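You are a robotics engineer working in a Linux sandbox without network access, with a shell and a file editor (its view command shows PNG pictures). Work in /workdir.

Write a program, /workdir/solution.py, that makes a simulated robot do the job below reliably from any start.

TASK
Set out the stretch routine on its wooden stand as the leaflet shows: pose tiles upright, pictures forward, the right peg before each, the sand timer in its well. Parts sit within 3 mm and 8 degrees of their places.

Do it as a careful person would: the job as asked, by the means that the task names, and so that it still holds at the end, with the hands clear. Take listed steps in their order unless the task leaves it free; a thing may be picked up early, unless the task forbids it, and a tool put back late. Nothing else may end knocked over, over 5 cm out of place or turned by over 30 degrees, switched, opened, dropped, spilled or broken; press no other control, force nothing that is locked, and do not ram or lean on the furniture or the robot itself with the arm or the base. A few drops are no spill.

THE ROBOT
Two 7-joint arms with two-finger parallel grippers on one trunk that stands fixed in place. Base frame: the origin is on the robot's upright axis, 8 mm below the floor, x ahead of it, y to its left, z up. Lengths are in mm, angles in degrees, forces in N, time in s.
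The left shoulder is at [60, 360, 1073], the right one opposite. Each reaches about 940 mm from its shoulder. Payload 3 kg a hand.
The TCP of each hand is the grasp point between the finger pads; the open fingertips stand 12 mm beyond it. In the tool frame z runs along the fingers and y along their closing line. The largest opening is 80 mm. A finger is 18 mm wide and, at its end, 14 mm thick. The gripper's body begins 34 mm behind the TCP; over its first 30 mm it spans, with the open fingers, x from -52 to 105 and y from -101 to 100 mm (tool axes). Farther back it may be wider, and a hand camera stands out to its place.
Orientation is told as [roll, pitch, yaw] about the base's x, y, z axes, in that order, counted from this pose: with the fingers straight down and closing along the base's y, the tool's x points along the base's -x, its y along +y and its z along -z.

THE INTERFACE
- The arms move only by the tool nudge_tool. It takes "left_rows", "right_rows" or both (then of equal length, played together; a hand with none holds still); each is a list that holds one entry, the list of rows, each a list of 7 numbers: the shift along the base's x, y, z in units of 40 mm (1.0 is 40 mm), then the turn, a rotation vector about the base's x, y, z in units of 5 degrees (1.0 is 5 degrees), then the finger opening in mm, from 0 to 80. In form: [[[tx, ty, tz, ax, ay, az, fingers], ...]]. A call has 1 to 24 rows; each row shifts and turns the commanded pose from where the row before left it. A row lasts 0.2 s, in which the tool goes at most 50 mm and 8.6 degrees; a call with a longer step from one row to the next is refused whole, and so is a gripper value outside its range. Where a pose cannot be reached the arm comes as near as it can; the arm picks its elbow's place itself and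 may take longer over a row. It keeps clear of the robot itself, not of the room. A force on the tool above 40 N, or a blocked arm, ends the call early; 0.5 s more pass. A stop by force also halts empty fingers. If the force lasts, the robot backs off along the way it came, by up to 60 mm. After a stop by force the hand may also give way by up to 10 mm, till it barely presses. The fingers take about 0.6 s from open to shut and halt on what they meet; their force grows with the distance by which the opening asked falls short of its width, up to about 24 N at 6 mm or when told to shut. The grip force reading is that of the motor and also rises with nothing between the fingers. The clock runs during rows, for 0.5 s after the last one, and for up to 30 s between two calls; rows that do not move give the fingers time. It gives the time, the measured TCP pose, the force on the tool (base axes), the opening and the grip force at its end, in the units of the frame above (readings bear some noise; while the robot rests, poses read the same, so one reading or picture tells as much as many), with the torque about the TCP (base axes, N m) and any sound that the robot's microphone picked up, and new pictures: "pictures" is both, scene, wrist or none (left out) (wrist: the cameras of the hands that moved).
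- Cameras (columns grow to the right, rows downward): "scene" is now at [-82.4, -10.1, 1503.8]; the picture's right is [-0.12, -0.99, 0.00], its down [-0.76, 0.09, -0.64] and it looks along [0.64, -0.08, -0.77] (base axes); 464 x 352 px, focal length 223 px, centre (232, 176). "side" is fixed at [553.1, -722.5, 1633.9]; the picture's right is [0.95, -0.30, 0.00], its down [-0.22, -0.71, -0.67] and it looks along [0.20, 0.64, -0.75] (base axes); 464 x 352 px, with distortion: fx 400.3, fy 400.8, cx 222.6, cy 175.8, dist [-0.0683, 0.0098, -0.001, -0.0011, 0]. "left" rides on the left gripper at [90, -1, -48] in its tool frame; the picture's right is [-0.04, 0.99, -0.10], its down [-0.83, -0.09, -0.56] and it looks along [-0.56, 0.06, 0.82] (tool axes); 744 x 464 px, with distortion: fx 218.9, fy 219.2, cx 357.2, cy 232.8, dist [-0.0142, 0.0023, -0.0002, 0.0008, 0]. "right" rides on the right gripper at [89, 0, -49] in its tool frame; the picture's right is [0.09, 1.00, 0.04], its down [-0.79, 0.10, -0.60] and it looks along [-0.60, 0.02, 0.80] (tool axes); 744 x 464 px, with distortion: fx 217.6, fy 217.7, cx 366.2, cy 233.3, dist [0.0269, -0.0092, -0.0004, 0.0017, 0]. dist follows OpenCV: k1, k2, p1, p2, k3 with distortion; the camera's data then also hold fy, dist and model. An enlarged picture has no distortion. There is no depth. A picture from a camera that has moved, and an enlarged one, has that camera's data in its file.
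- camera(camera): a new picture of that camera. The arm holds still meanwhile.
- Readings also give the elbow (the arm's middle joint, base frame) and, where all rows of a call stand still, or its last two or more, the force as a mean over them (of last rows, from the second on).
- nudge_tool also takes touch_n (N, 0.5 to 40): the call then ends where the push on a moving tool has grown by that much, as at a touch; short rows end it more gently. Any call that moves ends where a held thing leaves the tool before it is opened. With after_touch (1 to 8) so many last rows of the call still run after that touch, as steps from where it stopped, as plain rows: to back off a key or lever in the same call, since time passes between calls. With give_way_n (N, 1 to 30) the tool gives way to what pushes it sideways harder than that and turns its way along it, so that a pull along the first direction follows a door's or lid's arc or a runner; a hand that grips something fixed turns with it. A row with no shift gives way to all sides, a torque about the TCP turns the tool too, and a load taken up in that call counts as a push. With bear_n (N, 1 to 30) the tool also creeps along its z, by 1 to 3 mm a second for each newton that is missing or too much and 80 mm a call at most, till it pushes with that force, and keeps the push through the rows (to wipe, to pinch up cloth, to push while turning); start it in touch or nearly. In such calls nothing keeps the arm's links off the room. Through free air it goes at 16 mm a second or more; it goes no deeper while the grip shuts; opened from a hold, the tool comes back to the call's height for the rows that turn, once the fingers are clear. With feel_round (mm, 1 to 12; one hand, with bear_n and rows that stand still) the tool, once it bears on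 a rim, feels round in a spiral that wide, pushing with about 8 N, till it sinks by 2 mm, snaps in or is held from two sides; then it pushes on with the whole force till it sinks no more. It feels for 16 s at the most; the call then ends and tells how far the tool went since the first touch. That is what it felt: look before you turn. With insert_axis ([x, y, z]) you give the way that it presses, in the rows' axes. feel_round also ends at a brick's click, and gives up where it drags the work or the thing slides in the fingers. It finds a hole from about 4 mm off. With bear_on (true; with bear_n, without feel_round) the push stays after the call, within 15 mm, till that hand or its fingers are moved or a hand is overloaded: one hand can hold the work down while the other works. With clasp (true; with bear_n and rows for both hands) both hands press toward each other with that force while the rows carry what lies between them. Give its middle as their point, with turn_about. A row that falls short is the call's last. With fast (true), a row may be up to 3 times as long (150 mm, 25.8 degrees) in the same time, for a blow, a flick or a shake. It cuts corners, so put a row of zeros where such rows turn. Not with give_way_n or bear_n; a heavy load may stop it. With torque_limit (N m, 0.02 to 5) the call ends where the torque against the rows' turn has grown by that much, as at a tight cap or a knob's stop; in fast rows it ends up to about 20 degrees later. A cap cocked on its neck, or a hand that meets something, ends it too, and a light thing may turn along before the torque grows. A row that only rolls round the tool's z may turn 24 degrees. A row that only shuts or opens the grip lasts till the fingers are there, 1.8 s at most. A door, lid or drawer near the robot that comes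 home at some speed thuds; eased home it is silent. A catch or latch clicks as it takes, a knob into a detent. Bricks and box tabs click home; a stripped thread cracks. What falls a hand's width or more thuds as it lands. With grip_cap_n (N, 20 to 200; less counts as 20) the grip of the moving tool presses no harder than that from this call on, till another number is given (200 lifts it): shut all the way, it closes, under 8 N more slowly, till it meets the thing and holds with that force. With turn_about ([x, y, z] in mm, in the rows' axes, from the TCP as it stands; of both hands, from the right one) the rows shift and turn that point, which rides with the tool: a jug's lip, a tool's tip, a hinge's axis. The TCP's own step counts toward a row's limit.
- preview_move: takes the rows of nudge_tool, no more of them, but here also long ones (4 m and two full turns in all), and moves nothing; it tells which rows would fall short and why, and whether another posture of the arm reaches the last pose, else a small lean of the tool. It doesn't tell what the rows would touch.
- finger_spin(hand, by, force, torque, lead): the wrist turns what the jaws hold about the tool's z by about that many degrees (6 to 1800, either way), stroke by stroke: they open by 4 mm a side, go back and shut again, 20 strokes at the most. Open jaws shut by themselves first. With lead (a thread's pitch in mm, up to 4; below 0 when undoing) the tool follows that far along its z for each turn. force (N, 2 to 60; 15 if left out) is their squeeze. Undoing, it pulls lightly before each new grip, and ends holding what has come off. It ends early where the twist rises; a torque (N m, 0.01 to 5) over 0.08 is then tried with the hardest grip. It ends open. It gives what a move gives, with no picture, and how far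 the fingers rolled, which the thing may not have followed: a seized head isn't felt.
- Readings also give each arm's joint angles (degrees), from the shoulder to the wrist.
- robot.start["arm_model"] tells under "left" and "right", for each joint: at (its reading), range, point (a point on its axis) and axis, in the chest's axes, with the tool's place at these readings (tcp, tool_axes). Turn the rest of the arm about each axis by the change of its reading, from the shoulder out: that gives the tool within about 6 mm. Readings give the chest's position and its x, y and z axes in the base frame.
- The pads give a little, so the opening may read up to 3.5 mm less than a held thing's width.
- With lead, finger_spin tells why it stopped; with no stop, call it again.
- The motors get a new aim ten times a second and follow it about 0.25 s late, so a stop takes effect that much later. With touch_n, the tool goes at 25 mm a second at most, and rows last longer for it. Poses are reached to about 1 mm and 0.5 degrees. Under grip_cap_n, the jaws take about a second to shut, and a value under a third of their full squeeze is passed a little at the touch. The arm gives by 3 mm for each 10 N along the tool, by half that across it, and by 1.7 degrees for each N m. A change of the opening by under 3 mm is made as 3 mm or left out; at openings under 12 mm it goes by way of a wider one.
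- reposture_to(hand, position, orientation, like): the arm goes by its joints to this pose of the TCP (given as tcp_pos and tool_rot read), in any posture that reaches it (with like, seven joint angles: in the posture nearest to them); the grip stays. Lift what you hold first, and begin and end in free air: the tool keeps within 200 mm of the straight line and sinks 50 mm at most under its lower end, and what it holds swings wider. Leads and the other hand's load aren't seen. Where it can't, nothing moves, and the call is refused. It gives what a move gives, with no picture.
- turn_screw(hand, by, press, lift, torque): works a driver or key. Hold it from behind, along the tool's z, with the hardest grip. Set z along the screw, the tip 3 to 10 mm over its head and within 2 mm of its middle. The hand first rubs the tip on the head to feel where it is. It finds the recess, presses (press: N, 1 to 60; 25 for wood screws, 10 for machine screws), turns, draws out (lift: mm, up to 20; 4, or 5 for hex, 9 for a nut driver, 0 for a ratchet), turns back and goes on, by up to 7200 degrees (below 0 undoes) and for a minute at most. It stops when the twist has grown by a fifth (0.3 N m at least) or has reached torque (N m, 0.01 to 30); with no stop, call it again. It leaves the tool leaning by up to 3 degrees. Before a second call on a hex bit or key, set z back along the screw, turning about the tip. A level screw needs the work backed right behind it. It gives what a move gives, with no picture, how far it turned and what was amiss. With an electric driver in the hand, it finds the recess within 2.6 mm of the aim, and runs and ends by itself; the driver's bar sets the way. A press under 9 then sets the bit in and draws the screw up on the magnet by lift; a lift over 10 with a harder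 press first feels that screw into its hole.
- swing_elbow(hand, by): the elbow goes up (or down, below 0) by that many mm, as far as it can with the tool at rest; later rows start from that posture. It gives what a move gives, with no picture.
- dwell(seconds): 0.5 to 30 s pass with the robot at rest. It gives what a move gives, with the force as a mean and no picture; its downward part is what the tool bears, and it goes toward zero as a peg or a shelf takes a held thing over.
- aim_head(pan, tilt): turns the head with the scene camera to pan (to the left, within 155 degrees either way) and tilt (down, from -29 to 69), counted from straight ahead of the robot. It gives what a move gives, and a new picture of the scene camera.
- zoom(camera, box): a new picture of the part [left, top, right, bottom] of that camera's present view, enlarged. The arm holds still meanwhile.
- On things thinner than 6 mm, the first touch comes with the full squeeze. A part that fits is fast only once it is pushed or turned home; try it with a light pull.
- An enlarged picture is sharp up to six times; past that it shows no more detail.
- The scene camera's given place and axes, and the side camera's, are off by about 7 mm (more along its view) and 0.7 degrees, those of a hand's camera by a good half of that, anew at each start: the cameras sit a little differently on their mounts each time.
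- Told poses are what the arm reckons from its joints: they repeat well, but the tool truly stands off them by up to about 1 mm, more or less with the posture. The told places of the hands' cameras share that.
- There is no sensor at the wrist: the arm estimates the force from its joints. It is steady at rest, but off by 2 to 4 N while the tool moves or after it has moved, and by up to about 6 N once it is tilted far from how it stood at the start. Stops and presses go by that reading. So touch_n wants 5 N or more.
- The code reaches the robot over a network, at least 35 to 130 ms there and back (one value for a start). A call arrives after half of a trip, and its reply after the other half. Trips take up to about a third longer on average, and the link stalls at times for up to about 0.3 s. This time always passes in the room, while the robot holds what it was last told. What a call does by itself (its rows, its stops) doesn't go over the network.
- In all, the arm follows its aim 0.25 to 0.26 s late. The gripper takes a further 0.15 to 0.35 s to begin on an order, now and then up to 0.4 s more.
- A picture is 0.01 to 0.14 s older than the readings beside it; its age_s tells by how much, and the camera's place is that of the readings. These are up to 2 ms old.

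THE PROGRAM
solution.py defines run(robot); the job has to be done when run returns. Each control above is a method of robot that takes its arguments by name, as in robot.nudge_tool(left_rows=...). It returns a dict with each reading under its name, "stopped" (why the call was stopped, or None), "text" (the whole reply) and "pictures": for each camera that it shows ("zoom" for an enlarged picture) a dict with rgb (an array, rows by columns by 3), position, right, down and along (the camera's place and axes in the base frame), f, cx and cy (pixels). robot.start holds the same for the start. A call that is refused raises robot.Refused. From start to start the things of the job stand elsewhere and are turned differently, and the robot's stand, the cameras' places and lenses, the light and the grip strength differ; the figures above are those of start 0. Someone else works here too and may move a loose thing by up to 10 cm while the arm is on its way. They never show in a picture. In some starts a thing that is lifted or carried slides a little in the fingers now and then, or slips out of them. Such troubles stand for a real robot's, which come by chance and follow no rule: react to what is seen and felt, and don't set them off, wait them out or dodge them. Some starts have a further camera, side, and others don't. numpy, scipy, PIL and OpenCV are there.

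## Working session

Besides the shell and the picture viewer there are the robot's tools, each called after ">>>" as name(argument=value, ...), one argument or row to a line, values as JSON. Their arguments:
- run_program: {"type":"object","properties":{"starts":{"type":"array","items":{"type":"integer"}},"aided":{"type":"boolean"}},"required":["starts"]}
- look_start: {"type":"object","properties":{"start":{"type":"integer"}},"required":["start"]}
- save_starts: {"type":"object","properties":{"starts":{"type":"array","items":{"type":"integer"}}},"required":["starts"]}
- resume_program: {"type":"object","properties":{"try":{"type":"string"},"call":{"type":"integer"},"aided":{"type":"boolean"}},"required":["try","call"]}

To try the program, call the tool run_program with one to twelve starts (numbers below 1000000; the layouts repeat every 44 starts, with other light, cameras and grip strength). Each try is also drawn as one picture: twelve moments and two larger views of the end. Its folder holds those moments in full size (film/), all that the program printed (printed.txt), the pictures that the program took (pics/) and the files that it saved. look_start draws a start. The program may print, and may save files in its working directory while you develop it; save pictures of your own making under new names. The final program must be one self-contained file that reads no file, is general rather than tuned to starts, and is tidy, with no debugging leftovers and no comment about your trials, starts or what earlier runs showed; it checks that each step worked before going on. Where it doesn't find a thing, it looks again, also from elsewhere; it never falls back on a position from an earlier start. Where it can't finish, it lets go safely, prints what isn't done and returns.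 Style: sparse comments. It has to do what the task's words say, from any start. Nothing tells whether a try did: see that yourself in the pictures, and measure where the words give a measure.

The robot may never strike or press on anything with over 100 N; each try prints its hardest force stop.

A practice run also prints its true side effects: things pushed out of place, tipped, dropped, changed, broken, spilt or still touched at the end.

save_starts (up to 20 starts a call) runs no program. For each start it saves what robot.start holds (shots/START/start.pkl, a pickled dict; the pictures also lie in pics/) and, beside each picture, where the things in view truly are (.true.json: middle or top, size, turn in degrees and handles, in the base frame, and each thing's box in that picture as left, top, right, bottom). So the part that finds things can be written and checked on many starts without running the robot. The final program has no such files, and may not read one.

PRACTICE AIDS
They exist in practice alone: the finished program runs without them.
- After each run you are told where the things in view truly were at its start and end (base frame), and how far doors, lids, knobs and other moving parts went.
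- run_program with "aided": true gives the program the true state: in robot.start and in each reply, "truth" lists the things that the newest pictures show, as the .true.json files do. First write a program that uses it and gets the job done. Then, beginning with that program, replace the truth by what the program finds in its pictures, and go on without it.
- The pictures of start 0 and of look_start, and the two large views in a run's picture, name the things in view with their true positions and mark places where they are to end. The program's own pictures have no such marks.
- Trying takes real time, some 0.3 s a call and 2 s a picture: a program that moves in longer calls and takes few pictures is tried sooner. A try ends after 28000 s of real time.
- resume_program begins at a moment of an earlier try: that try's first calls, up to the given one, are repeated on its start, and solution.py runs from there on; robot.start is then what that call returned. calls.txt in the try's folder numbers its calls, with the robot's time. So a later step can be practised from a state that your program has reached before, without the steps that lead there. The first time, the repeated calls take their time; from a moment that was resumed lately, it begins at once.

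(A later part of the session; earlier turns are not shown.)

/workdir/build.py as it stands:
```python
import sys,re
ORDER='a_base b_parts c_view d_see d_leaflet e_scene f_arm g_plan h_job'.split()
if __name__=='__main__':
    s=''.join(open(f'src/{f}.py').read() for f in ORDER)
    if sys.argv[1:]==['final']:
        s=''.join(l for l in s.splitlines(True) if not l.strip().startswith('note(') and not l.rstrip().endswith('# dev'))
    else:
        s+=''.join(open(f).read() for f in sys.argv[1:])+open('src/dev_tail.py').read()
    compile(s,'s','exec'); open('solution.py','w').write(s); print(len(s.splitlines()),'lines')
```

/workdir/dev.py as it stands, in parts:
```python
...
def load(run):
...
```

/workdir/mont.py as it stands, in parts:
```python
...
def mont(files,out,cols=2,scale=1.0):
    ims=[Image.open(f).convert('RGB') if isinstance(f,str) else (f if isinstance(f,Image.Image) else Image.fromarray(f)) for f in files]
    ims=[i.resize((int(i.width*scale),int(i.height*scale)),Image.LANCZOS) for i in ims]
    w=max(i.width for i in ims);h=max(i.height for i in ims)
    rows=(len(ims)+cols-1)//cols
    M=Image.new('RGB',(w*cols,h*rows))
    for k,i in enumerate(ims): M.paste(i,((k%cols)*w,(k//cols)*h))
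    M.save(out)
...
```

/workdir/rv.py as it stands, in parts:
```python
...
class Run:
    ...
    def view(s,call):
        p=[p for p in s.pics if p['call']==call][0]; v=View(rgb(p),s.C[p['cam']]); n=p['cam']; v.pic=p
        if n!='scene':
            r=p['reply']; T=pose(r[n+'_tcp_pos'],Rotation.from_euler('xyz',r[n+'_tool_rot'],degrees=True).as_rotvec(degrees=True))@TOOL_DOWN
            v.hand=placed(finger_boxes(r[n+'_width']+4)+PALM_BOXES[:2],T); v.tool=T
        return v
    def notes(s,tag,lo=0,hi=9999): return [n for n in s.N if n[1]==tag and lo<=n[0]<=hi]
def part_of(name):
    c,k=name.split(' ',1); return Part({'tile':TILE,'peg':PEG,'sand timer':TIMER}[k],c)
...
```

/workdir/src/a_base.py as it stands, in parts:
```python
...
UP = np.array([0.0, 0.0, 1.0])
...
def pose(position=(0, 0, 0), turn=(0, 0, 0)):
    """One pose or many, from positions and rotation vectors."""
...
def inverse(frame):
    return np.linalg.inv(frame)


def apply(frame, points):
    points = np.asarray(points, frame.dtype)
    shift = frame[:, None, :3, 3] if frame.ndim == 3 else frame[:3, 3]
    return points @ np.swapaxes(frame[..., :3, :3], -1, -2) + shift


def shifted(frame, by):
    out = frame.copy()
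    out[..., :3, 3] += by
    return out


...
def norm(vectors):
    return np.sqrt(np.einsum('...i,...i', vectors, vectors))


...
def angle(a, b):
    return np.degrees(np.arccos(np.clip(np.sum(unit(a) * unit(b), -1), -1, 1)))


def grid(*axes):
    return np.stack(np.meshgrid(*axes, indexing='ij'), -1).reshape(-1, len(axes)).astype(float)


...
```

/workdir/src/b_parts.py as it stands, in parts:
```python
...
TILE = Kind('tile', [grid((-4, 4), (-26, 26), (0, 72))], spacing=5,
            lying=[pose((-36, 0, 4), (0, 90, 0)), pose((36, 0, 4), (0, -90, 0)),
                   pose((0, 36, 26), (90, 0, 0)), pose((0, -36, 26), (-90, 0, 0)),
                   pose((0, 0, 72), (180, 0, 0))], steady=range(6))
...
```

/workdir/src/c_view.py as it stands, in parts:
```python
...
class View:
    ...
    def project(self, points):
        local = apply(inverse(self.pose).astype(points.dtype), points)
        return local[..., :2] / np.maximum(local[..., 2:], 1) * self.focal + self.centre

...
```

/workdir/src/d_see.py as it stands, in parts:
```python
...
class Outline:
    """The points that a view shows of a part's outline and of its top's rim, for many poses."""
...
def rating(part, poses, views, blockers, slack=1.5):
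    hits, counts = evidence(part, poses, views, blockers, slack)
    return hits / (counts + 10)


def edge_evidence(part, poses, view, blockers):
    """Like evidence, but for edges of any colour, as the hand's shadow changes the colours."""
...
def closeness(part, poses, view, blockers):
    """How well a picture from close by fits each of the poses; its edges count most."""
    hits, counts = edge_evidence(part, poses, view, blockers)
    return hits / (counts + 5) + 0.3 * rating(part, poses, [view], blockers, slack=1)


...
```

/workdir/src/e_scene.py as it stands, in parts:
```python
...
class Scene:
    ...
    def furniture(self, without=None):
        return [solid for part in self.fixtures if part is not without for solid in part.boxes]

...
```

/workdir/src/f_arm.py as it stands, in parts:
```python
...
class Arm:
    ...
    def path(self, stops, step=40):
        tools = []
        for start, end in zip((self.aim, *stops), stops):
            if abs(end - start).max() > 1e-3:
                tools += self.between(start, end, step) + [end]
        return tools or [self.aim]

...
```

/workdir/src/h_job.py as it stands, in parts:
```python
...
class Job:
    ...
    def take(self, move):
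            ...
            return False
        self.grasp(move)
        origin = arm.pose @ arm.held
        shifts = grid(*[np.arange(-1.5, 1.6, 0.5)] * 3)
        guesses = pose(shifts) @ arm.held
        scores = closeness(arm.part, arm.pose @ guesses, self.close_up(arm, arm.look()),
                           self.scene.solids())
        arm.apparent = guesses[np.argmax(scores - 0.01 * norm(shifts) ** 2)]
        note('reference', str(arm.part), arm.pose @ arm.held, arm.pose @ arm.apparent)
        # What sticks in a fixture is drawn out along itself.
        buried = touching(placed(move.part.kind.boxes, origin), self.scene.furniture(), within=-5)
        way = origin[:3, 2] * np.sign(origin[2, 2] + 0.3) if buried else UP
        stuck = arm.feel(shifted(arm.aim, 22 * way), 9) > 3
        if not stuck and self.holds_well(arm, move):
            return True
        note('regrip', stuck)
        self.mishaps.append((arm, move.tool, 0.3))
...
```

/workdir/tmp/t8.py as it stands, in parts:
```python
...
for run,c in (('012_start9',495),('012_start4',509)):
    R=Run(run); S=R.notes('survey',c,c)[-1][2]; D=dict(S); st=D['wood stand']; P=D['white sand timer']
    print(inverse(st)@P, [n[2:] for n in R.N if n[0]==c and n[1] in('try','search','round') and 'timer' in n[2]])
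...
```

```bash
cd /workdir && cat src/d_see.py; cat rv.py
```

```text
# ---------------------------------------------------------------- seeing the parts

ON_A_TOP, ANYHOW = (3, 3, 0.01, 0.01, 0.01, 5), (3, 3, 2, 8, 8, 8)


def likeness(samples, colour, tint=0):
    """How well each sample fits a named colour with its hue turned by tint, from 0 to 1."""
    low, high = np.array(COLOURS[colour], np.float32).T
    hsv = cv2.cvtColor(np.pad(samples.reshape(1, -1, 3), ((0, 0), (1, 0), (0, 0))),
                       cv2.COLOR_RGB2HSV)[0, 1:]
    hsv[:, 0] = (hsv[:, 0] - tint - low[0] + 180) % 360 + low[0] - 180 if low[0] > -180 else 0
    off = (hsv - hsv.clip(low, high)) / np.float32((6, 0.08, 0.17))
    return np.exp(-norm(off) ** 2 / 2).reshape(samples.shape[:-1])


class Outline:
    """The points that a view shows of a part's outline and of its top's rim, for many poses."""

    def __init__(self, part, poses, view, blockers, crease=0.55):
        kind, poses = part.kind, poses.astype(np.float32)
        points, first, second, middles = kind.edges
        eyes = np.einsum('nji,nj->ni', poses[:, :3, :3],
                         view.pose[:3, 3].astype(np.float32) - poses[:, :3, 3])
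        # A face ranks 0 if it is turned away, and else the higher the more it looks up.
        # A tile's face mirrors its surroundings at a grazing angle, so that counts as turned away.
        grazing = norm(eyes - kind.heart)[:, None] * (0.17 if kind is TILE else 0)
        ranks = np.array([(eyes @ normals.T > np.sum(normals * points, -1) + grazing)
                          * (2 + poses[:, 2, :3] @ normals.T) for normals in (first, second)])
        index, edge = np.nonzero(abs(ranks[0] - ranks[1]) > crease)
        sight = eyes[index] - points[edge]
        # The upper solid hides those points of the lower one whose line of sight meets its base.
        rise = (kind.heart[2] - kind.half[2] - points[edge, 2]) / np.maximum(sight[:, 2], 1e-3)
        covered = norm(points[edge, :2] + sight[:, :2] * rise[:, None]) < kind.half[0] + 0.3
        at = np.einsum('nij,nj->ni', poses[index, :3, :3], points[edge]) + poses[index, :3, 3]
        seen = view.sees(at, blockers) & ~(covered & kind.lower[edge])
        self.index, self.points, edge = index[seen], at[seen], edge[seen]
        ranks, turns = ranks[:, self.index, edge], poses[self.index, :3, :3]
        shown, other = np.where((ranks[0] > ranks[1])[:, None], (first[edge], second[edge]),
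                                (second[edge], first[edge]))
        outward = unit(np.cross(np.cross(shown, other), sight[seen]))
        self.outward = np.einsum('nij,nj->ni', turns, outward)
        self.pixels = view.project(self.points)
        self.per_mm = view.project(self.points + self.outward) - self.pixels
        inward = np.einsum('nij,nj->ni', turns, (middles - points)[edge])
        self.inner = view.project(self.points + 0.5 * inward)
        self.part, self.steel = part, kind.lower[edge] & (kind is PEG)
        upward = (ranks.max(0) - 2).clip(0)
        self.weight = (0.4 + 0.8 * upward) * np.where(kind.lower[edge], 0.5, 1)
        self.light = 1 - (1 - upward[:, None]) * SIDE_SHADE

    def likeness(self, samples):
        samples = samples / self.light.reshape((-1,) + (1,) * (samples.ndim - 2) + (3,))
        fit = likeness(samples, self.part.colour, self.part.tint)
        fit[self.steel] = likeness(samples[self.steel], 'steel')
        return fit


def evidence(part, poses, views, blockers, slack=1.5):
    """For each pose, how much of the outline shows as an edge of the part's colour, of how much."""
    hits, counts = np.zeros((2, len(poses)))
    for view in views:
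        outline = Outline(part, poses, view, blockers)
        step = outline.per_mm * np.maximum(slack, 1.5 / norm(outline.per_mm))[:, None]
        inside, outside = view.colours(outline.pixels - step), view.colours(outline.pixels + step)
        ratio = np.log((inside + 0.1) / (outside + 0.1))
        contrast = norm(ratio - 0.7 * ratio.mean(1, keepdims=True)) ** 2
        fit = outline.likeness(inside) * (0.5 + 0.5 * outline.likeness(view.colours(outline.inner)))
        fit *= contrast / (contrast + 0.005)
        hits += np.bincount(outline.index, outline.weight * fit, len(poses))
        counts += np.bincount(outline.index, outline.weight, len(poses))
    return hits, counts


def rating(part, poses, views, blockers, slack=1.5):
    hits, counts = evidence(part, poses, views, blockers, slack)
    return hits / (counts + 10)


def edge_evidence(part, poses, view, blockers):
    """Like evidence, but for edges of any colour, as the hand's shadow changes the colours."""
    outline = Outline(part, poses, view, blockers, crease=0.2)
    blur = max(0.3 / view.mm_per_pixel(apply(poses[0], part.kind.heart)), 0.8)
    smooth = np.log(cv2.GaussianBlur(view.rgb, (0, 0), blur) + 10)
    step = blur * unit(outline.per_mm)

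    def change(at, by):
        pixels = outline.pixels + at
        return norm(sample(smooth, pixels + by) - sample(smooth, pixels - by)) ** 2
    beside = np.minimum(change(3 * step, step), change(-3 * step, step))
    fit = change(0, step)
    fit /= fit + 6 * change(0, step[:, ::-1] * (1, -1)) + 2 * beside + 0.003
    return [np.bincount(outline.index, weights, len(poses)) for weights in (fit, None)]


def refine(part, start, views, blockers, trust, axes=np.eye(4), reach=3):
    """Fits the outline to the pictures' edges. Trust is how far the part may have shifted along
    and turned about each of the axes."""
    pivot = pose(apply(start, part.kind.heart), turn_of(axes))
    change, current = np.zeros(6), start
    for span in np.geomspace(reach, 0.7, 6):
        normal, pull = np.diag(1 / np.square(trust)), -change / np.square(trust)
        for view in views:
            outline = Outline(part, current[None], view, blockers)
            pixel = 1 / norm(outline.per_mm)[:, None]
            shares = np.linspace(-1, 1, 31)
            offsets = shares * np.maximum(1.5 * span, 2.5 * pixel)
            width = np.maximum(0.8 * pixel, span / 8)
            deep, inside, outside, far = (
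                view.colours(outline.pixels[:, None]
                             + outline.per_mm[:, None] * (offsets + by * width)[..., None])
                for by in (-2.5, -1, 1, 2.5))
            edge = norm(inside - outside) / (0.2 + norm(inside).mean(1, keepdims=True))
            sides = (0.1 + outline.likeness(deep)) * (1 - 0.6 * outline.likeness(far))
            best = np.argmax(edge * sides * (1 - 0.8 * shares ** 2), 1)[:, None]
            peak = (edge + 1e-4) ** 2 * np.exp(
                -((offsets - np.take_along_axis(offsets, best, 1)) / (2.5 * width)) ** 2)
            off = np.sum(peak * offsets, 1) / np.sum(peak, 1)
            strength = np.take_along_axis(edge * sides, best, 1)[:, 0] ** 2
            noise = 0.3 + 0.5 * pixel[:, 0] + span / 4
            weight = strength / (strength + 0.03 ** 2) / (noise ** 2 + 3 * off ** 2)
            outward = outline.outward @ pivot[:3, :3]
            lever = apply(inverse(pivot), outline.points)
            slopes = np.c_[outward, np.radians(np.cross(lever, outward))]
            normal += slopes.T * weight @ slopes
            pull += slopes.T @ (weight * off)
        change += np.linalg.solve(normal, pull)
        current = pivot @ pose(change[:3], change[3:]) @ inverse(pivot) @ start
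    return current


def certainty(part, poses, views, blockers):
    """How surely the part is at each of the poses, by both its colour and its edges."""
    hits, counts = np.sum([edge_evidence(part, poses, view, blockers) for view in views], axis=0)
    return np.sqrt(rating(part, poses, views, blockers) * hits / (counts + 10))


def closeness(part, poses, view, blockers):
    """How well a picture from close by fits each of the poses; its edges count most."""
    hits, counts = edge_evidence(part, poses, view, blockers)
    return hits / (counts + 5) + 0.3 * rating(part, poses, [view], blockers, slack=1)


def leaders(points, scores, crowd, count):
    """The indices of the best points, with no more than a crowd of them close together."""
    chosen = []
    for index in np.argsort(-scores):
        if np.sum(norm(points[chosen] - points[index]) < 15) < crowd:
            chosen.append(index)
        if len(chosen) == count:
            break
    return np.array(chosen)


def search(part, spots, rest, tumbled, views, blockers):
    """The likeliest pose of a part that rests in a given way on one of the spots."""
    heart = apply(rest, part.kind.heart)
    hearts = spots + UP * (heart[2] + tumbled * RANDOM.uniform(0, 25, (len(spots), 1)))
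    fits, counts = np.zeros((2, len(spots)))
    for view in views:
        seen = view.sees(hearts, blockers)
        reach = part.kind.half[1] * 0.7 / view.mm_per_pixel(hearts[seen])[:, None, None]
        pixels = view.project(hearts[seen])[:, None] + reach * grid((-0.5, 0.5), (-0.5, 0.5))
        fits[seen] += likeness(view.colours(pixels), part.colour, part.tint).mean(1)
        counts += seen
    chance = (fits / (counts + 0.5)) ** 6 + 1e-12
    hearts = hearts[RANDOM.choice(len(hearts), 5000, p=chance / chance.sum())]
    turns = pose(turn=tumbled * RANDOM.normal(0, 25, (len(hearts), 3)))
    turns = level(0, 0, 0, RANDOM.uniform(0, 360, len(hearts))) @ turns
    for spread in (3, 2, 1.2, 0.7, 0.4, 0):
        poses = pose(hearts) @ turns @ shifted(rest, -heart)
        scores = (rating(part, poses, views, blockers, slack=spread) if spread > 1.5
                  else certainty(part, poses, views, blockers))
        best = leaders(hearts, scores, 8, 40)
        parents = best.repeat(20)
        noise = spread * RANDOM.normal(size=(2, len(parents), 3))
        hearts = hearts[parents] + noise[0] * (1, 1, tumbled)
        turns = pose(turn=noise[1] * (tumbled, tumbled, 1) * 4) @ turns[parents]
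    return poses[best[0]]
from data import *
import build
def note(*a): pass
src(globals(),*build.ORDER)
class Run:
    def __init__(s,run):
        s.log,s.pics=load(run); s.N=pickle.load(open(f'runs/{run}/notes.pkl','rb'))
        c=[n for n in s.N if n[1]=='calibrated'][0]; s.stand=c[2]; s.C={}
        for k,(m,g) in c[3].items():
            s.C[k]=Camera(None,k); s.C[k].mount=m; s.C[k].grey=g
    def view(s,call):
        p=[p for p in s.pics if p['call']==call][0]; v=View(rgb(p),s.C[p['cam']]); n=p['cam']; v.pic=p
        if n!='scene':
            r=p['reply']; T=pose(r[n+'_tcp_pos'],Rotation.from_euler('xyz',r[n+'_tool_rot'],degrees=True).as_rotvec(degrees=True))@TOOL_DOWN
            v.hand=placed(finger_boxes(r[n+'_width']+4)+PALM_BOXES[:2],T); v.tool=T
        return v
    def notes(s,tag,lo=0,hi=9999): return [n for n in s.N if n[1]==tag and lo<=n[0]<=hi]
def part_of(name):
    c,k=name.split(' ',1); return Part({'tile':TILE,'peg':PEG,'sand timer':TIMER}[k],c)
def plot(x,Y,lo,hi,w=700,h=300,title=''):
    im=np.full((h,w,3),255,np.uint8); rng=np.random.default_rng(0)
    X=lambda a:(np.asarray(a)-x[0])/(x[-1]-x[0])*(w-1); Yy=lambda a:(hi-np.asarray(a))/(hi-lo)*(h-1)
    for g in np.arange(np.ceil(lo*10),hi*10)/10: cv2.line(im,(0,int(Yy(g))),(w,int(Yy(g))),(220,220,220)); cv2.putText(im,'%.1f'%g,(0,int(Yy(g))),0,.35,(0,0,0))
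    for y in Y: cv2.polylines(im,[np.int32(np.c_[X(x),Yy(np.nan_to_num(y))]*8)],False,tuple(int(c) for c in rng.integers(0,200,3)),1,cv2.LINE_AA,3)
    cv2.putText(im,title,(40,15),0,.5,(0,0,0)); return im
def survey_of(R,c):
    S=R.notes('survey',c,c)[-1][2]; sc=Scene(R.stand)
    for f,(n,P) in zip(sc.fixtures,S[17:]): f.pose=P
    for n,P in S[:17]: p=part_of(n); p.pose=P; sc.parts.append(p)
    V=[R.view(p['call']) for p in R.pics if c-25<p['call']<=c and (p['cam']!='scene' or p['zoom'])][-8:]
    return sc,V
```

```bash
cd /workdir && cat > tmp/t63.py <<'E'
import sys,glob; sys.path.insert(0,'.')
from rv import *
np.set_printoptions(precision=1,suppress=True,linewidth=200)
ims=[]
def fit(part,P,v,blockers):
    held=inverse(v.tool)@P
    best=np.zeros(3)
    out=[]
    for g in (grid(np.arange(-10,11,1.5),np.arange(-10,11,1.5),np.arange(-14,15,2)),grid(*[np.arange(-1.5,1.6,.5)]*3)):
        c=best+g
        H=pose(c[:,[0,0,1]]*(1,0,1),c[:,[2,2,2]]*(0,1,0))@held
        s=closeness(part,v.tool@H,v,blockers); best=c[s.argmax()]
    s0=closeness(part,v.tool@pose(grid((-1,0,1),[0],(-1,0,1)))@held,v,blockers).max()
    return best,s0,s.max(),v.tool@H[s.argmax()]
for run in sys.argv[1:]:
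    R=Run(run); last=None; L=[]
    for n in R.N:
        if n[1]=='hold': last=n; L=[]
        if n[1]=='lower': L.append(round(float(n[4]),1))
        if n[1]=='put' and n[2].endswith('tile') and L:
            part=part_of(n[2]); v=R.view(last[0]); sc=Scene(R.stand)
            b,s0,s1,Q=fit(part,last[3],v,sc.furniture())
            bad=L[0]>3.5
            print(run,last[0],n[2],'BAD' if bad else '   ',L[:1],L[-1:],'lean %.0f'%angle(v.tool[:3,2],-UP),'fit',b,'%.2f %.2f'%(s0,s1),'foot',(inverse(last[3])@Q)[:3,3])
            if bad and len(ims)<12:
                h=apply(last[3],TILE.heart); k=2.2; m=v.project(h); A=np.array([[k,0,200-k*m[0]],[0,k,150-k*m[1]]])
                im=cv2.warpAffine((v.rgb/v.camera.grey*105).clip(0,255).astype(np.uint8),A,(400,300),flags=cv2.INTER_CUBIC)
                for PP,col in ((last[3],(255,0,0)),(Q,(0,255,0))):
                    for q in Outline(part,PP[None],v,sc.furniture(),0.2).pixels: cv2.circle(im,tuple(int(x) for x in ((q*k+A[:,2])*8).round()),9,col,-1,cv2.LINE_AA,3)
                ims.append(im)
if ims: mont(ims,'tmp/a.png',4)
E
OMP_NUM_THREADS=1 python tmp/t63.py 020_start133 017_start106 016_start61 014_start56 2>&1 | cut -c1-170
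```

```text
020_start133 68 pink tile     [-0.9] [-0.9] lean 30 fit [-1.5  1.5 -0.5] 0.76 0.76 foot [-1.  -0.  -2.1]
020_start133 145 orange tile BAD [10.9] [9.7] lean 68 fit [ 3.  -3.5 -2. ] 0.68 0.76 foot [-4.5 -0.   3.6]
020_start133 184 yellow tile     [-1.2] [-0.4] lean 20 fit [-3.   1.5  0.5] 0.86 0.88 foot [-1.7  0.  -2.4]
020_start133 210 green tile     [-1.8] [-1.5] lean 30 fit [-2.5  1.   0. ] 0.93 0.94 foot [-1.7  0.  -2.1]
020_start133 236 teal tile     [-0.3] [-0.3] lean 10 fit [-3.   1.   0.5] 0.80 0.86 foot [-2.3  0.  -1.5]
020_start133 261 blue tile     [-0.3] [-0.3] lean 20 fit [-4.5  2.   1. ] 0.77 0.84 foot [-2.4 -0.  -3.4]
020_start133 284 purple tile BAD [12.6] [-1.1] lean 10 fit [-1.   1.   0.5] 0.75 0.75 foot [-0.2 -0.  -1.2]
020_start133 313 grey tile     [-0.5] [-0.5] lean 20 fit [-10.    0.5  10. ] 0.59 0.69 foot [ 2.5 -0.  -2.7]
017_start106 68 purple tile     [-0.3] [-0.3] lean 20 fit [-2.5  2.   2. ] 0.83 0.89 foot [ 0.5  0.  -2.7]
017_start106 295 pink tile     [-0.3] [-0.3] lean 40 fit [-2.   1.5  0. ] 0.86 0.87 foot [ 0.6  0.  -2.4]
017_start106 319 pink tile     [-0.1] [-0.1] lean 0 fit [-4.  -6.5  3.5] 0.60 0.80 foot [-1.   0.   6.5]
017_start106 342 pink tile     [0.1] [0.1] lean 20 fit [-2.5  2.   0. ] 0.86 0.92 foot [-1.7 -0.  -2.7]
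017_start106 366 yellow tile     [-0.9] [-0.9] lean 30 fit [-3.5  0.5  3. ] 0.83 0.91 foot [ 0.3 -0.   1.3]
017_start106 389 green tile     [-0.3] [-0.3] lean 10 fit [-2.   1.5 -0.5] 0.84 0.89 foot [ 2.1  0.  -1.8]
017_start106 413 green tile     [-0.4] [-0.4] lean 60 fit [0.5 0.5 2.5] 0.86 0.86 foot [3.6 0.  0.4]
017_start106 434 teal tile     [-1.4] [-0.9] lean 20 fit [-2.   0.5  0. ] 0.80 0.82 foot [-1.7 -0.  -1.2]
017_start106 460 grey tile     [-0.1] [-0.1] lean 20 fit [-1.5  2.5  0. ] 0.65 0.80 foot [ 0.6  0.  -2.9]
017_start106 497 grey tile     [-0.2] [-0.2] lean 20 fit [-2.5  2.   0.5] 0.67 0.73 foot [-1.1  0.  -2.7]
017_start106 519 orange tile     [0.0] [0.0] lean 39 fit [-2.5  1.5  0. ] 0.91 0.98 foot [ 1.   0.  -2.7]
017_start106 543 orange tile     [-0.2] [-0.2] lean 10 fit [-3.5  1.5  0. ] 0.74 0.92 foot [-3.2 -0.  -2.1]
017_start106 566 orange tile     [-0.3] [-0.3] lean 60 fit [-4.   2.   3.5] 0.88 0.91 foot [ 3.8 -0.  -4.2]
017_start106 918 pink tile     [-1.2] [-1.2] lean 30 fit [-4.   2.5 -0.5] 0.73 0.83 foot [-2.8 -0.  -4.2]
017_start106 939 blue tile     [-0.8] [-0.8] lean 21 fit [-1.5  0.5 -0.5] 0.89 0.94 foot [ 1.7  0.  -1. ]
017_start106 961 pink tile     [0.4] [0.4] lean 30 fit [-3.5  2.5  0. ] 0.71 0.85 foot [-1.8  0.  -3.9]
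017_start106 1020 blue tile BAD [12.9] [12.4] lean 20 fit [ 1.  -1.5  3. ] 0.60 0.69 foot [4.  0.  1.9]
017_start106 1057 blue tile BAD [6.6] [-0.9] lean 20 fit [-1.  -1.   7.5] 0.66 0.87 foot [7.6 0.  1.2]
017_start106 1108 blue tile     [2.5] [2.5] lean 0 fit [-3.5  4.5  2. ] 0.41 0.72 foot [-1.1 -0.  -4.4]
017_start106 1192 blue tile     [-1.1] [-1.1] lean 39 fit [-1.5  0.  -0.5] 0.93 0.96 foot [-1.8  0.  -0.9]
017_start106 1389 blue tile     [2.8] [2.4] lean 40 fit [ -6.    0.  -10.5] 0.51 0.86 foot [-13.8   0.   -5.2]
017_start106 1412 pink tile     [-0.8] [-0.8] lean 30 fit [-3.5  1.5  0. ] 0.83 0.90 foot [-2.3  0.  -3. ]
017_start106 1485 blue tile     [-0.1] [-0.1] lean 48 fit [ -1.5  -5.5 -14.5] 0.88 0.92 foot [-17.9   0.    1.2]
016_start61 71 pink tile     [-0.3] [-0.3] lean 20 fit [-2.5  1.5  0. ] 0.92 0.97 foot [-1.8  0.  -2.3]
016_start61 90 orange tile     [-0.1] [-0.1] lean 20 fit [-1.   1.5 -2. ] 0.86 0.94 foot [-2.8  0.  -1.8]
016_start61 183 green tile     [-1.5] [-1.0] lean 20 fit [ 0.  -0.5 -1. ] 0.94 0.95 foot [-1.   0.   0.4]
016_start61 240 yellow tile     [1.0] [1.0] lean 20 fit [-1.5 -1.   6.5] 0.73 0.92 foot [ 3.7 -0.  -0.2]
016_start61 264 yellow tile     [1.5] [1.5] lean 75 fit [-3.5  9.5 12.5] 0.83 0.95 foot [16.4  0.  -2.4]
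016_start61 288 teal tile     [-0.4] [-0.4] lean 20 fit [-2.   0.5 -0.5] 0.73 0.85 foot [-2.2 -0.  -1.2]
016_start61 307 blue tile BAD [13.9] [0.0] lean 30 fit [-2.5  2.  -0.5] 0.75 0.80 foot [-1.8 -0.  -3. ]
016_start61 364 purple tile     [-0.4] [-0.4] lean 54 fit [-0.5  0.5 -1.5] 0.89 0.91 foot [ 1.   0.1 -0. ]
016_start61 391 purple tile BAD [9.9] [9.6] lean 40 fit [-9.   3.5  1.5] 0.04 0.06 foot [7.6 0.  3.4]
016_start61 417 purple tile BAD [13.1] [8.5] lean 40 fit [-7.   1.5 12.5] 0.78 0.93 foot [-7.5  0.   2.9]
016_start61 475 purple tile     [-0.9] [-0.9] lean 60 fit [-1.  -1.5 -7. ] 0.80 0.85 foot [-8.  -0.  -1.3]
016_start61 497 grey tile     [-0.8] [-0.8] lean 20 fit [-2.5  1.5  1. ] 0.71 0.75 foot [-0.7  0.  -2.2]
014_start56 66 pink tile     [-0.1] [-0.1] lean 0 fit [-1.   0.5 -0.5] 0.74 0.82 foot [ 1.5  0.  -0.5]
014_start56 154 pink tile     [0.1] [0.1] lean 37 fit [-2.   2.  -0.5] 0.72 0.77 foot [-0.6  2.8  0. ]
014_start56 174 pink tile     [1.6] [1.6] lean 59 fit [-2.5  2.  -4.5] 0.86 0.92 foot [ 0.  -4.3 -3.2]
014_start56 195 pink tile     [-1.4] [-0.7] lean 30 fit [-1.5  1.   0. ] 0.78 0.81 foot [-0.8 -0.  -1.6]
014_start56 215 orange tile     [-0.3] [-0.3] lean 20 fit [-2.   1.5  0.5] 0.79 0.81 foot [-0.9  0.  -2.1]
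014_start56 236 orange tile     [-0.1] [-0.1] lean 60 fit [-1.   0.5 -2.5] 0.79 0.84 foot [-3.   0.  -1.2]
014_start56 255 yellow tile     [-1.4] [-0.9] lean 0 fit [-3.5 -4.   7. ] 0.72 0.76 foot [-2.6  0.   4.4]
014_start56 287 yellow tile     [-0.1] [-0.1] lean 20 fit [-5.5  4.   5. ] 0.73 0.77 foot [ 1.5  0.  -5.4]
014_start56 375 green tile BAD [6.8] [-0.8] lean 20 fit [-1.   0.5  0.5] 0.83 0.84 foot [ 0.3  0.  -0.8]
014_start56 397 green tile     [0.2] [0.2] lean 30 fit [-2.5  2.   1.5] 0.85 0.89 foot [ 1.4 -0.  -0.5]
014_start56 418 teal tile     [-0.1] [-0.1] lean 10 fit [-1.5  1.  -2.5] 0.74 0.79 foot [-3.9  0.  -1.2]
014_start56 438 purple tile     [-0.2] [-0.2] lean 10 fit [-3.  1.  0.] 0.70 0.90 foot [-2.8 -0.  -1.5]
014_start56 457 purple tile     [-0.1] [-0.1] lean 20 fit [-2.5  1.   1.5] 0.84 0.90 foot [ 1.4  0.  -0.1]
014_start56 476 yellow tile     [0.5] [0.5] lean 20 fit [-1.5  1.   1. ] 0.87 0.89 foot [-2.1  0.  -0.9]
014_start56 495 yellow tile     [-2.4] [-5.3] lean 75 fit [0.  0.5 0.5] 0.94 0.94 foot [-1. -0. -0.]
014_start56 518 yellow tile BAD [7.1] [-4.3] lean 10 fit [-6.  -1.5  8. ] 0.69 0.92 foot [4.6 0.  1.1]
014_start56 554 yellow tile BAD [12.3] [10.4] lean 40 fit [ 2.  -2.5 -2. ] 0.78 0.98 foot [-2.6  0.   2.8]
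014_start56 580 yellow tile BAD [10.1] [8.9] lean 40 fit [  5.  -4. -10.] 0.52 0.90 foot [-11.4   0.    5.2]
014_start56 580 yellow tile BAD [10.1] [8.9] lean 40 fit [  5.  -4. -10.] 0.52 0.90 foot [-11.4   0.    5.2]
014_start56 623 blue tile     [-1.1] [-1.1] lean 30 fit [ 0.   0.  -0.5] 0.73 0.76 foot [ 0.5  0.  -0. ]
014_start56 644 blue tile     [-0.2] [-0.2] lean 20 fit [-7.   3.5  5. ] 0.65 0.75 foot [ 0.5  0.  -5.4]
014_start56 662 grey tile     [-1.5] [-1.0] lean 20 fit [1. 0. 2.] 0.71 0.68 foot [2.7 0.  0.4]
014_start56 683 grey tile     [-2.0] [-2.1] lean 39 fit [-2.  1.  0.] 0.70 0.78 foot [-0.9  0.  -2. ]
```

View /workdir/tmp/a.png

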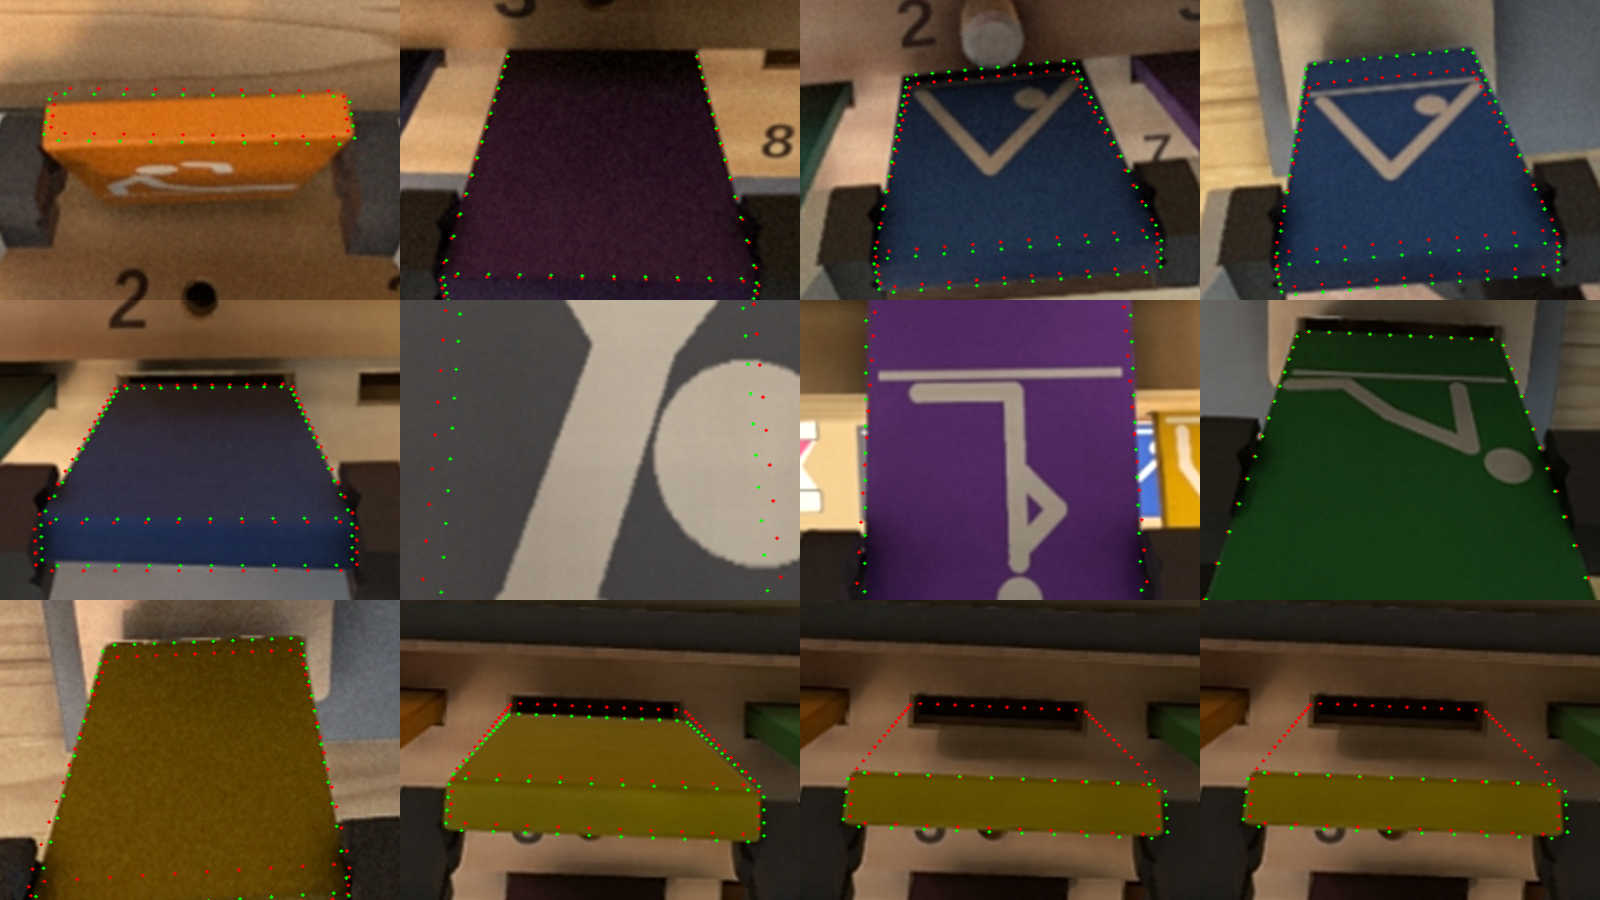

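```bash
cd /workdir && cat > tmp/t64.py <<'E'
import sys,glob; sys.path.insert(0,'.')
from rv import *
np.set_printoptions(precision=1,suppress=True,linewidth=200)
out=[]
G=grid(np.arange(-4.5,4.6,1.5),np.arange(-4.5,4.6,1.5),np.arange(-40,41,2))
CH=pose(G[:,[0,0,1]]*(1,0,1)+3*UP,G[:,[2,2,2]]*(0,1,0))@pose(-3*UP)
for run in sys.argv[2:]:
  for d in sorted(glob.glob('runs/'+run+'*')):
    try: R=Run(d[5:])
    except Exception as e: continue
    sc=Scene(R.stand); cur=[]; L=[]
    for n in R.N:
        if n[1]=='reference':
            v=R.view(n[0]); off=(inverse(v.tool)@n[4])[:3,3]-(inverse(v.tool)@n[3])[:3,3]; cur=[]; L=[]
        if n[1]=='seat' and n[2]=='wood stand': sc.stand.pose=n[3]
        if n[1]=='hold' and n[2].endswith('tile'):
            part=part_of(n[2]); part.tint=R.notes('tint')[0][2] if R.notes('tint') else 0; v=R.view(n[0])
            A=shifted(inverse(v.tool)@n[3],off-(n[4] if norm(n[4])>4.5 else 0))
            P=v.tool@CH@A
            h,c=edge_evidence(part,P,v,sc.furniture()); r=rating(part,P,[v],sc.furniture(),slack=1)
            cur.append(dict(run=d[5:],call=n[0],name=n[2],h=h.astype('f2'),c=c.astype('f2'),r=r.astype('f2'),slide=n[4],s0=n[5],s1=n[6],P=v.tool@A,lean=angle(A[:3,2],-UP),L=L))
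            out.append(cur[-1])
        if n[1]=='lower': L.append(round(float(n[4]),1))
pickle.dump((G,out),open(sys.argv[1],'wb')); print(len(out))
E
(OMP_NUM_THREADS=1 python tmp/t64.py tmp/tiltA.pkl 020_ 016_start61 014_start56 > tmp/o1.txt 2>&1 &  OMP_NUM_THREADS=1 python tmp/t64.py tmp/tiltB.pkl 017_ 014_start59 014_start50 > tmp/o2.txt 2>&1; wait); cat tmp/o1.txt tmp/o2.txt
```

```text
473
596
```

```bash
cd /workdir && cat > tmp/t65.py <<'E'
import sys; sys.path.insert(0,'.')
from rv import *
np.set_printoptions(precision=1,suppress=True,linewidth=200)
G,A=pickle.load(open('tmp/tiltA.pkl','rb')); A+=pickle.load(open('tmp/tiltB.pkl','rb'))[1]
CH=pose(G[:,[0,0,1]]*(1,0,1)+3*UP,G[:,[2,2,2]]*(0,1,0))@pose(-3*UP)
K=float(sys.argv[1]); M=float(sys.argv[2]); hits=[]
for a in A:
    h,c,r=(a[k].astype(float) for k in 'hcr')
    s=h/(c+K)+0.3*r
    flat=abs(G[:,2])<=2
    i=s.argmax(); gain=s[i]-max(s[flat].max(), s[flat].max()+ (a['s1']-(h/(c+5)+.3*r)[flat].max()))
    if gain>M:
        hits.append((a,i)); print(len(hits),a['run'],a['call'],a['name'][:6],'lean %.0f'%a['lean'],G[i],'gain %.2f s %.2f c %d/%d'%(gain,s[i],c[i],c[flat].mean()),a['L'][:1],a['L'][-1:])
if len(sys.argv)>3:
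    ims=[];RR={}
    for k,(a,i) in enumerate(hits[int(sys.argv[3]):][:24]):
        R=RR.setdefault(a['run'],None) or Run(a['run']); RR[a['run']]=R; v=R.view(a['call']); part=part_of(a['name'])
        Q=v.tool@CH[i]@inverse(v.tool)@a['P']
        h=apply(a['P'],TILE.heart); kk=1.3; m=v.project(h); T=np.array([[kk,0,130-kk*m[0]],[0,kk,130-kk*m[1]]])
        im=cv2.warpAffine((v.rgb/v.camera.grey*125).clip(0,255).astype(np.uint8),T,(260,260),flags=cv2.INTER_CUBIC)
        for PP,col in ((a['P'],(255,0,0)),(Q,(0,255,0))):
            for q in Outline(part,PP[None],v,[],0.2).pixels: cv2.circle(im,tuple(int(x) for x in ((q*kk+T[:,2])*8).round()),8,col,-1,cv2.LINE_AA,3)
        cv2.putText(im,str(k+1+int(sys.argv[3])),(3,15),0,.5,(255,255,255)); ims.append(im)
    mont(ims,'tmp/a.png',6)
E
python tmp/t65.py 15 0.06 0 | cut -c1-150
```

```text
1 016_start61 417 purple lean 40 [-3.  0.  8.] gain 0.09 s 0.78 c 48/48 [9.9] [8.5]
2 014_start56 518 yellow lean 10 [-4.5 -3.   8. ] gain 0.12 s 0.82 c 66/66 [7.1] [-4.3]
3 014_start56 578 yellow lean 40 [  4.5  -3.  -24. ] gain 0.20 s 0.75 c 28/62 [12.3] [8.9]
4 014_start56 580 yellow lean 40 [  4.5  -3.  -18. ] gain 0.19 s 0.74 c 28/62 [12.3] [8.9]
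5 017_start100 375 green  lean 10 [ 0.  0. -4.] gain 0.07 s 0.74 c 66/66 [7.1] [-0.7]
6 017_start106 1015 blue t lean 20 [-1.5  0.  10. ] gain 0.18 s 0.80 c 66/66 [12.9] [-0.9]
7 017_start106 1017 blue t lean 20 [-1.5  0.  10. ] gain 0.16 s 0.79 c 66/66 [12.9] [-0.9]
8 017_start106 1020 blue t lean 20 [-1.5  0.  12. ] gain 0.09 s 0.67 c 50/60 [12.9] [-0.9]
9 017_start106 1054 blue t lean 20 [-3.  0.  8.] gain 0.13 s 0.76 c 66/66 [12.9] [-0.9]
10 017_start106 1057 blue t lean 20 [-3.  0.  8.] gain 0.14 s 0.76 c 66/66 [12.9] [-0.9]
11 017_start93 940 teal t lean 40 [ -3.  -3. -10.] gain 0.07 s 0.71 c 28/33 [-0.2] [-0.2]
12 014_start50 516 grey t lean 20 [-1.5  1.5  4. ] gain 0.07 s 0.62 c 66/66 [-1.6] [-1.2]
```

View /workdir/tmp/a.png

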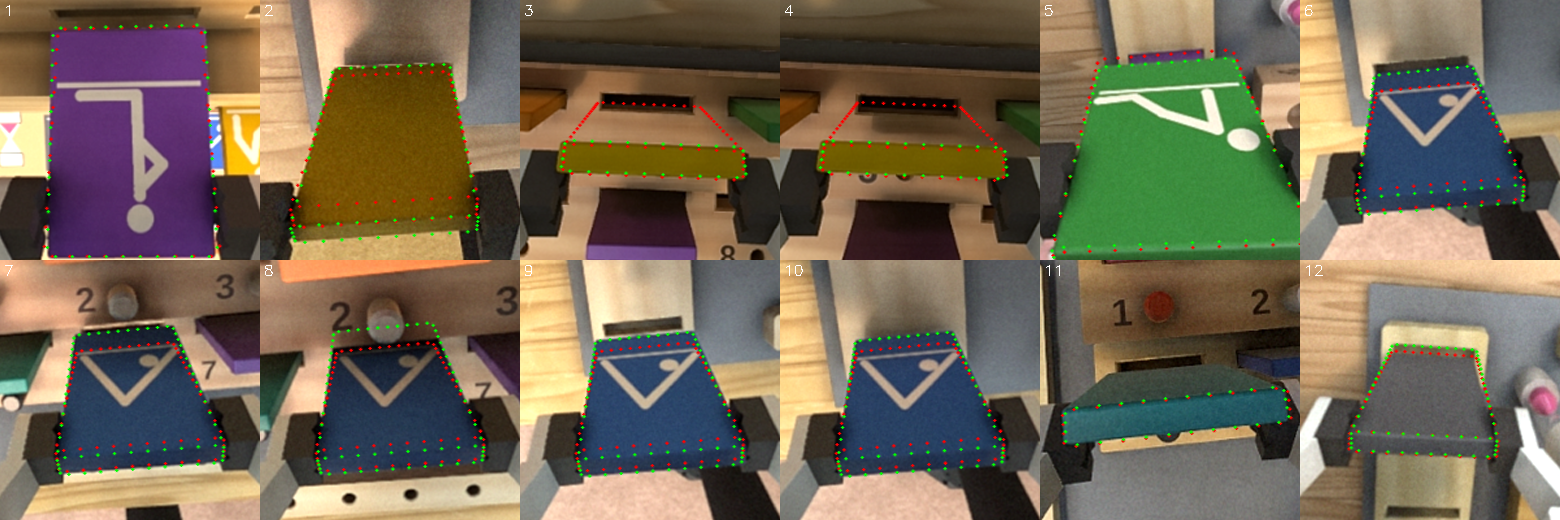

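```bash
cd /workdir && cat > tmp/t66.py <<'E'
import sys; sys.path.insert(0,'.')
from rv import *
np.set_printoptions(precision=2,suppress=True,linewidth=200)
G,A=pickle.load(open('tmp/tiltA.pkl','rb'))
CH=pose(G[:,[0,0,1]]*(1,0,1)+3*UP,G[:,[2,2,2]]*(0,1,0))@pose(-3*UP)
R=Run('020_start133'); ims=[]
for a in A:
    if a['run']=='020_start133' and 134<a['call']<150:
        h,c,r=(a[k].astype(float) for k in 'hcr'); s=h/(c+15)+0.3*r
        print(a['call'],' '.join('%d:%.2f'%(t,s[G[:,2]==t].max()) for t in range(-40,41,4)))
        v=R.view(a['call']); part=part_of(a['name'])
        g=grid(np.arange(-15,15.1,1.5),np.arange(-15,15.1,1.5),np.arange(-40,41,2)); ch=pose(g[:,[0,0,1]]*(1,0,1)+3*UP,g[:,[2,2,2]]*(0,1,0))@pose(-3*UP)
        P=v.tool@ch@inverse(v.tool)@a['P']; hh,cc=edge_evidence(part,P,v,[]); s=hh/(cc+15)+.3*rating(part,P,[v],[],1); i=s.argmax(); print('  wide',g[i],s[i],cc[i]); Q=P[i]
        h=apply(a['P'],TILE.heart); kk=2.5; m=v.project(h); T=np.array([[kk,0,200-kk*m[0]],[0,kk,200-kk*m[1]]])
        im=cv2.warpAffine((v.rgb/v.camera.grey*125).clip(0,255).astype(np.uint8),T,(400,400),flags=cv2.INTER_CUBIC)
        for PP,col in ((a['P'],(255,0,0)),(Q,(0,255,0))):
            for q in Outline(part,PP[None],v,[],0.2).pixels: cv2.circle(im,tuple(int(x) for x in ((q*kk+T[:,2])*8).round()),8,col,-1,cv2.LINE_AA,3)
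        ims.append(im)
mont(ims,'tmp/a.png',4)
E
python tmp/t66.py
```

```text
135 -40:0.22 -36:0.26 -32:0.23 -28:0.20 -24:0.22 -20:0.23 -16:0.26 -12:0.26 -8:0.26 -4:0.28 0:0.29 4:0.27 8:0.28 12:0.27 16:0.28 20:0.29 24:0.28 28:0.23 32:0.26 36:0.27 40:0.31
  wide [-13.5  10.5  -2. ] 0.3931259791226097 66
140 -40:0.42 -36:0.41 -32:0.44 -28:0.39 -24:0.40 -20:0.42 -16:0.43 -12:0.45 -8:0.49 -4:0.62 0:0.59 4:0.63 8:0.56 12:0.62 16:0.55 20:0.54 24:0.50 28:0.45 32:0.31 36:0.35 40:0.32
  wide [0. 3. 2.] 0.6315700994559373 28
143 -40:0.38 -36:0.39 -32:0.37 -28:0.38 -24:0.36 -20:0.42 -16:0.42 -12:0.43 -8:0.48 -4:0.48 0:0.56 4:0.52 8:0.54 12:0.51 16:0.49 20:0.49 24:0.49 28:0.45 32:0.26 36:0.31 40:0.25
  wide [-12.   10.5  -4. ] 0.5716969579892419 66
145 -40:0.35 -36:0.39 -32:0.36 -28:0.38 -24:0.40 -20:0.44 -16:0.43 -12:0.45 -8:0.48 -4:0.57 0:0.58 4:0.58 8:0.57 12:0.56 16:0.58 20:0.57 24:0.53 28:0.53 32:0.35 36:0.36 40:0.32
  wide [ 3.  -1.5  2. ] 0.5873109250007115 28
```

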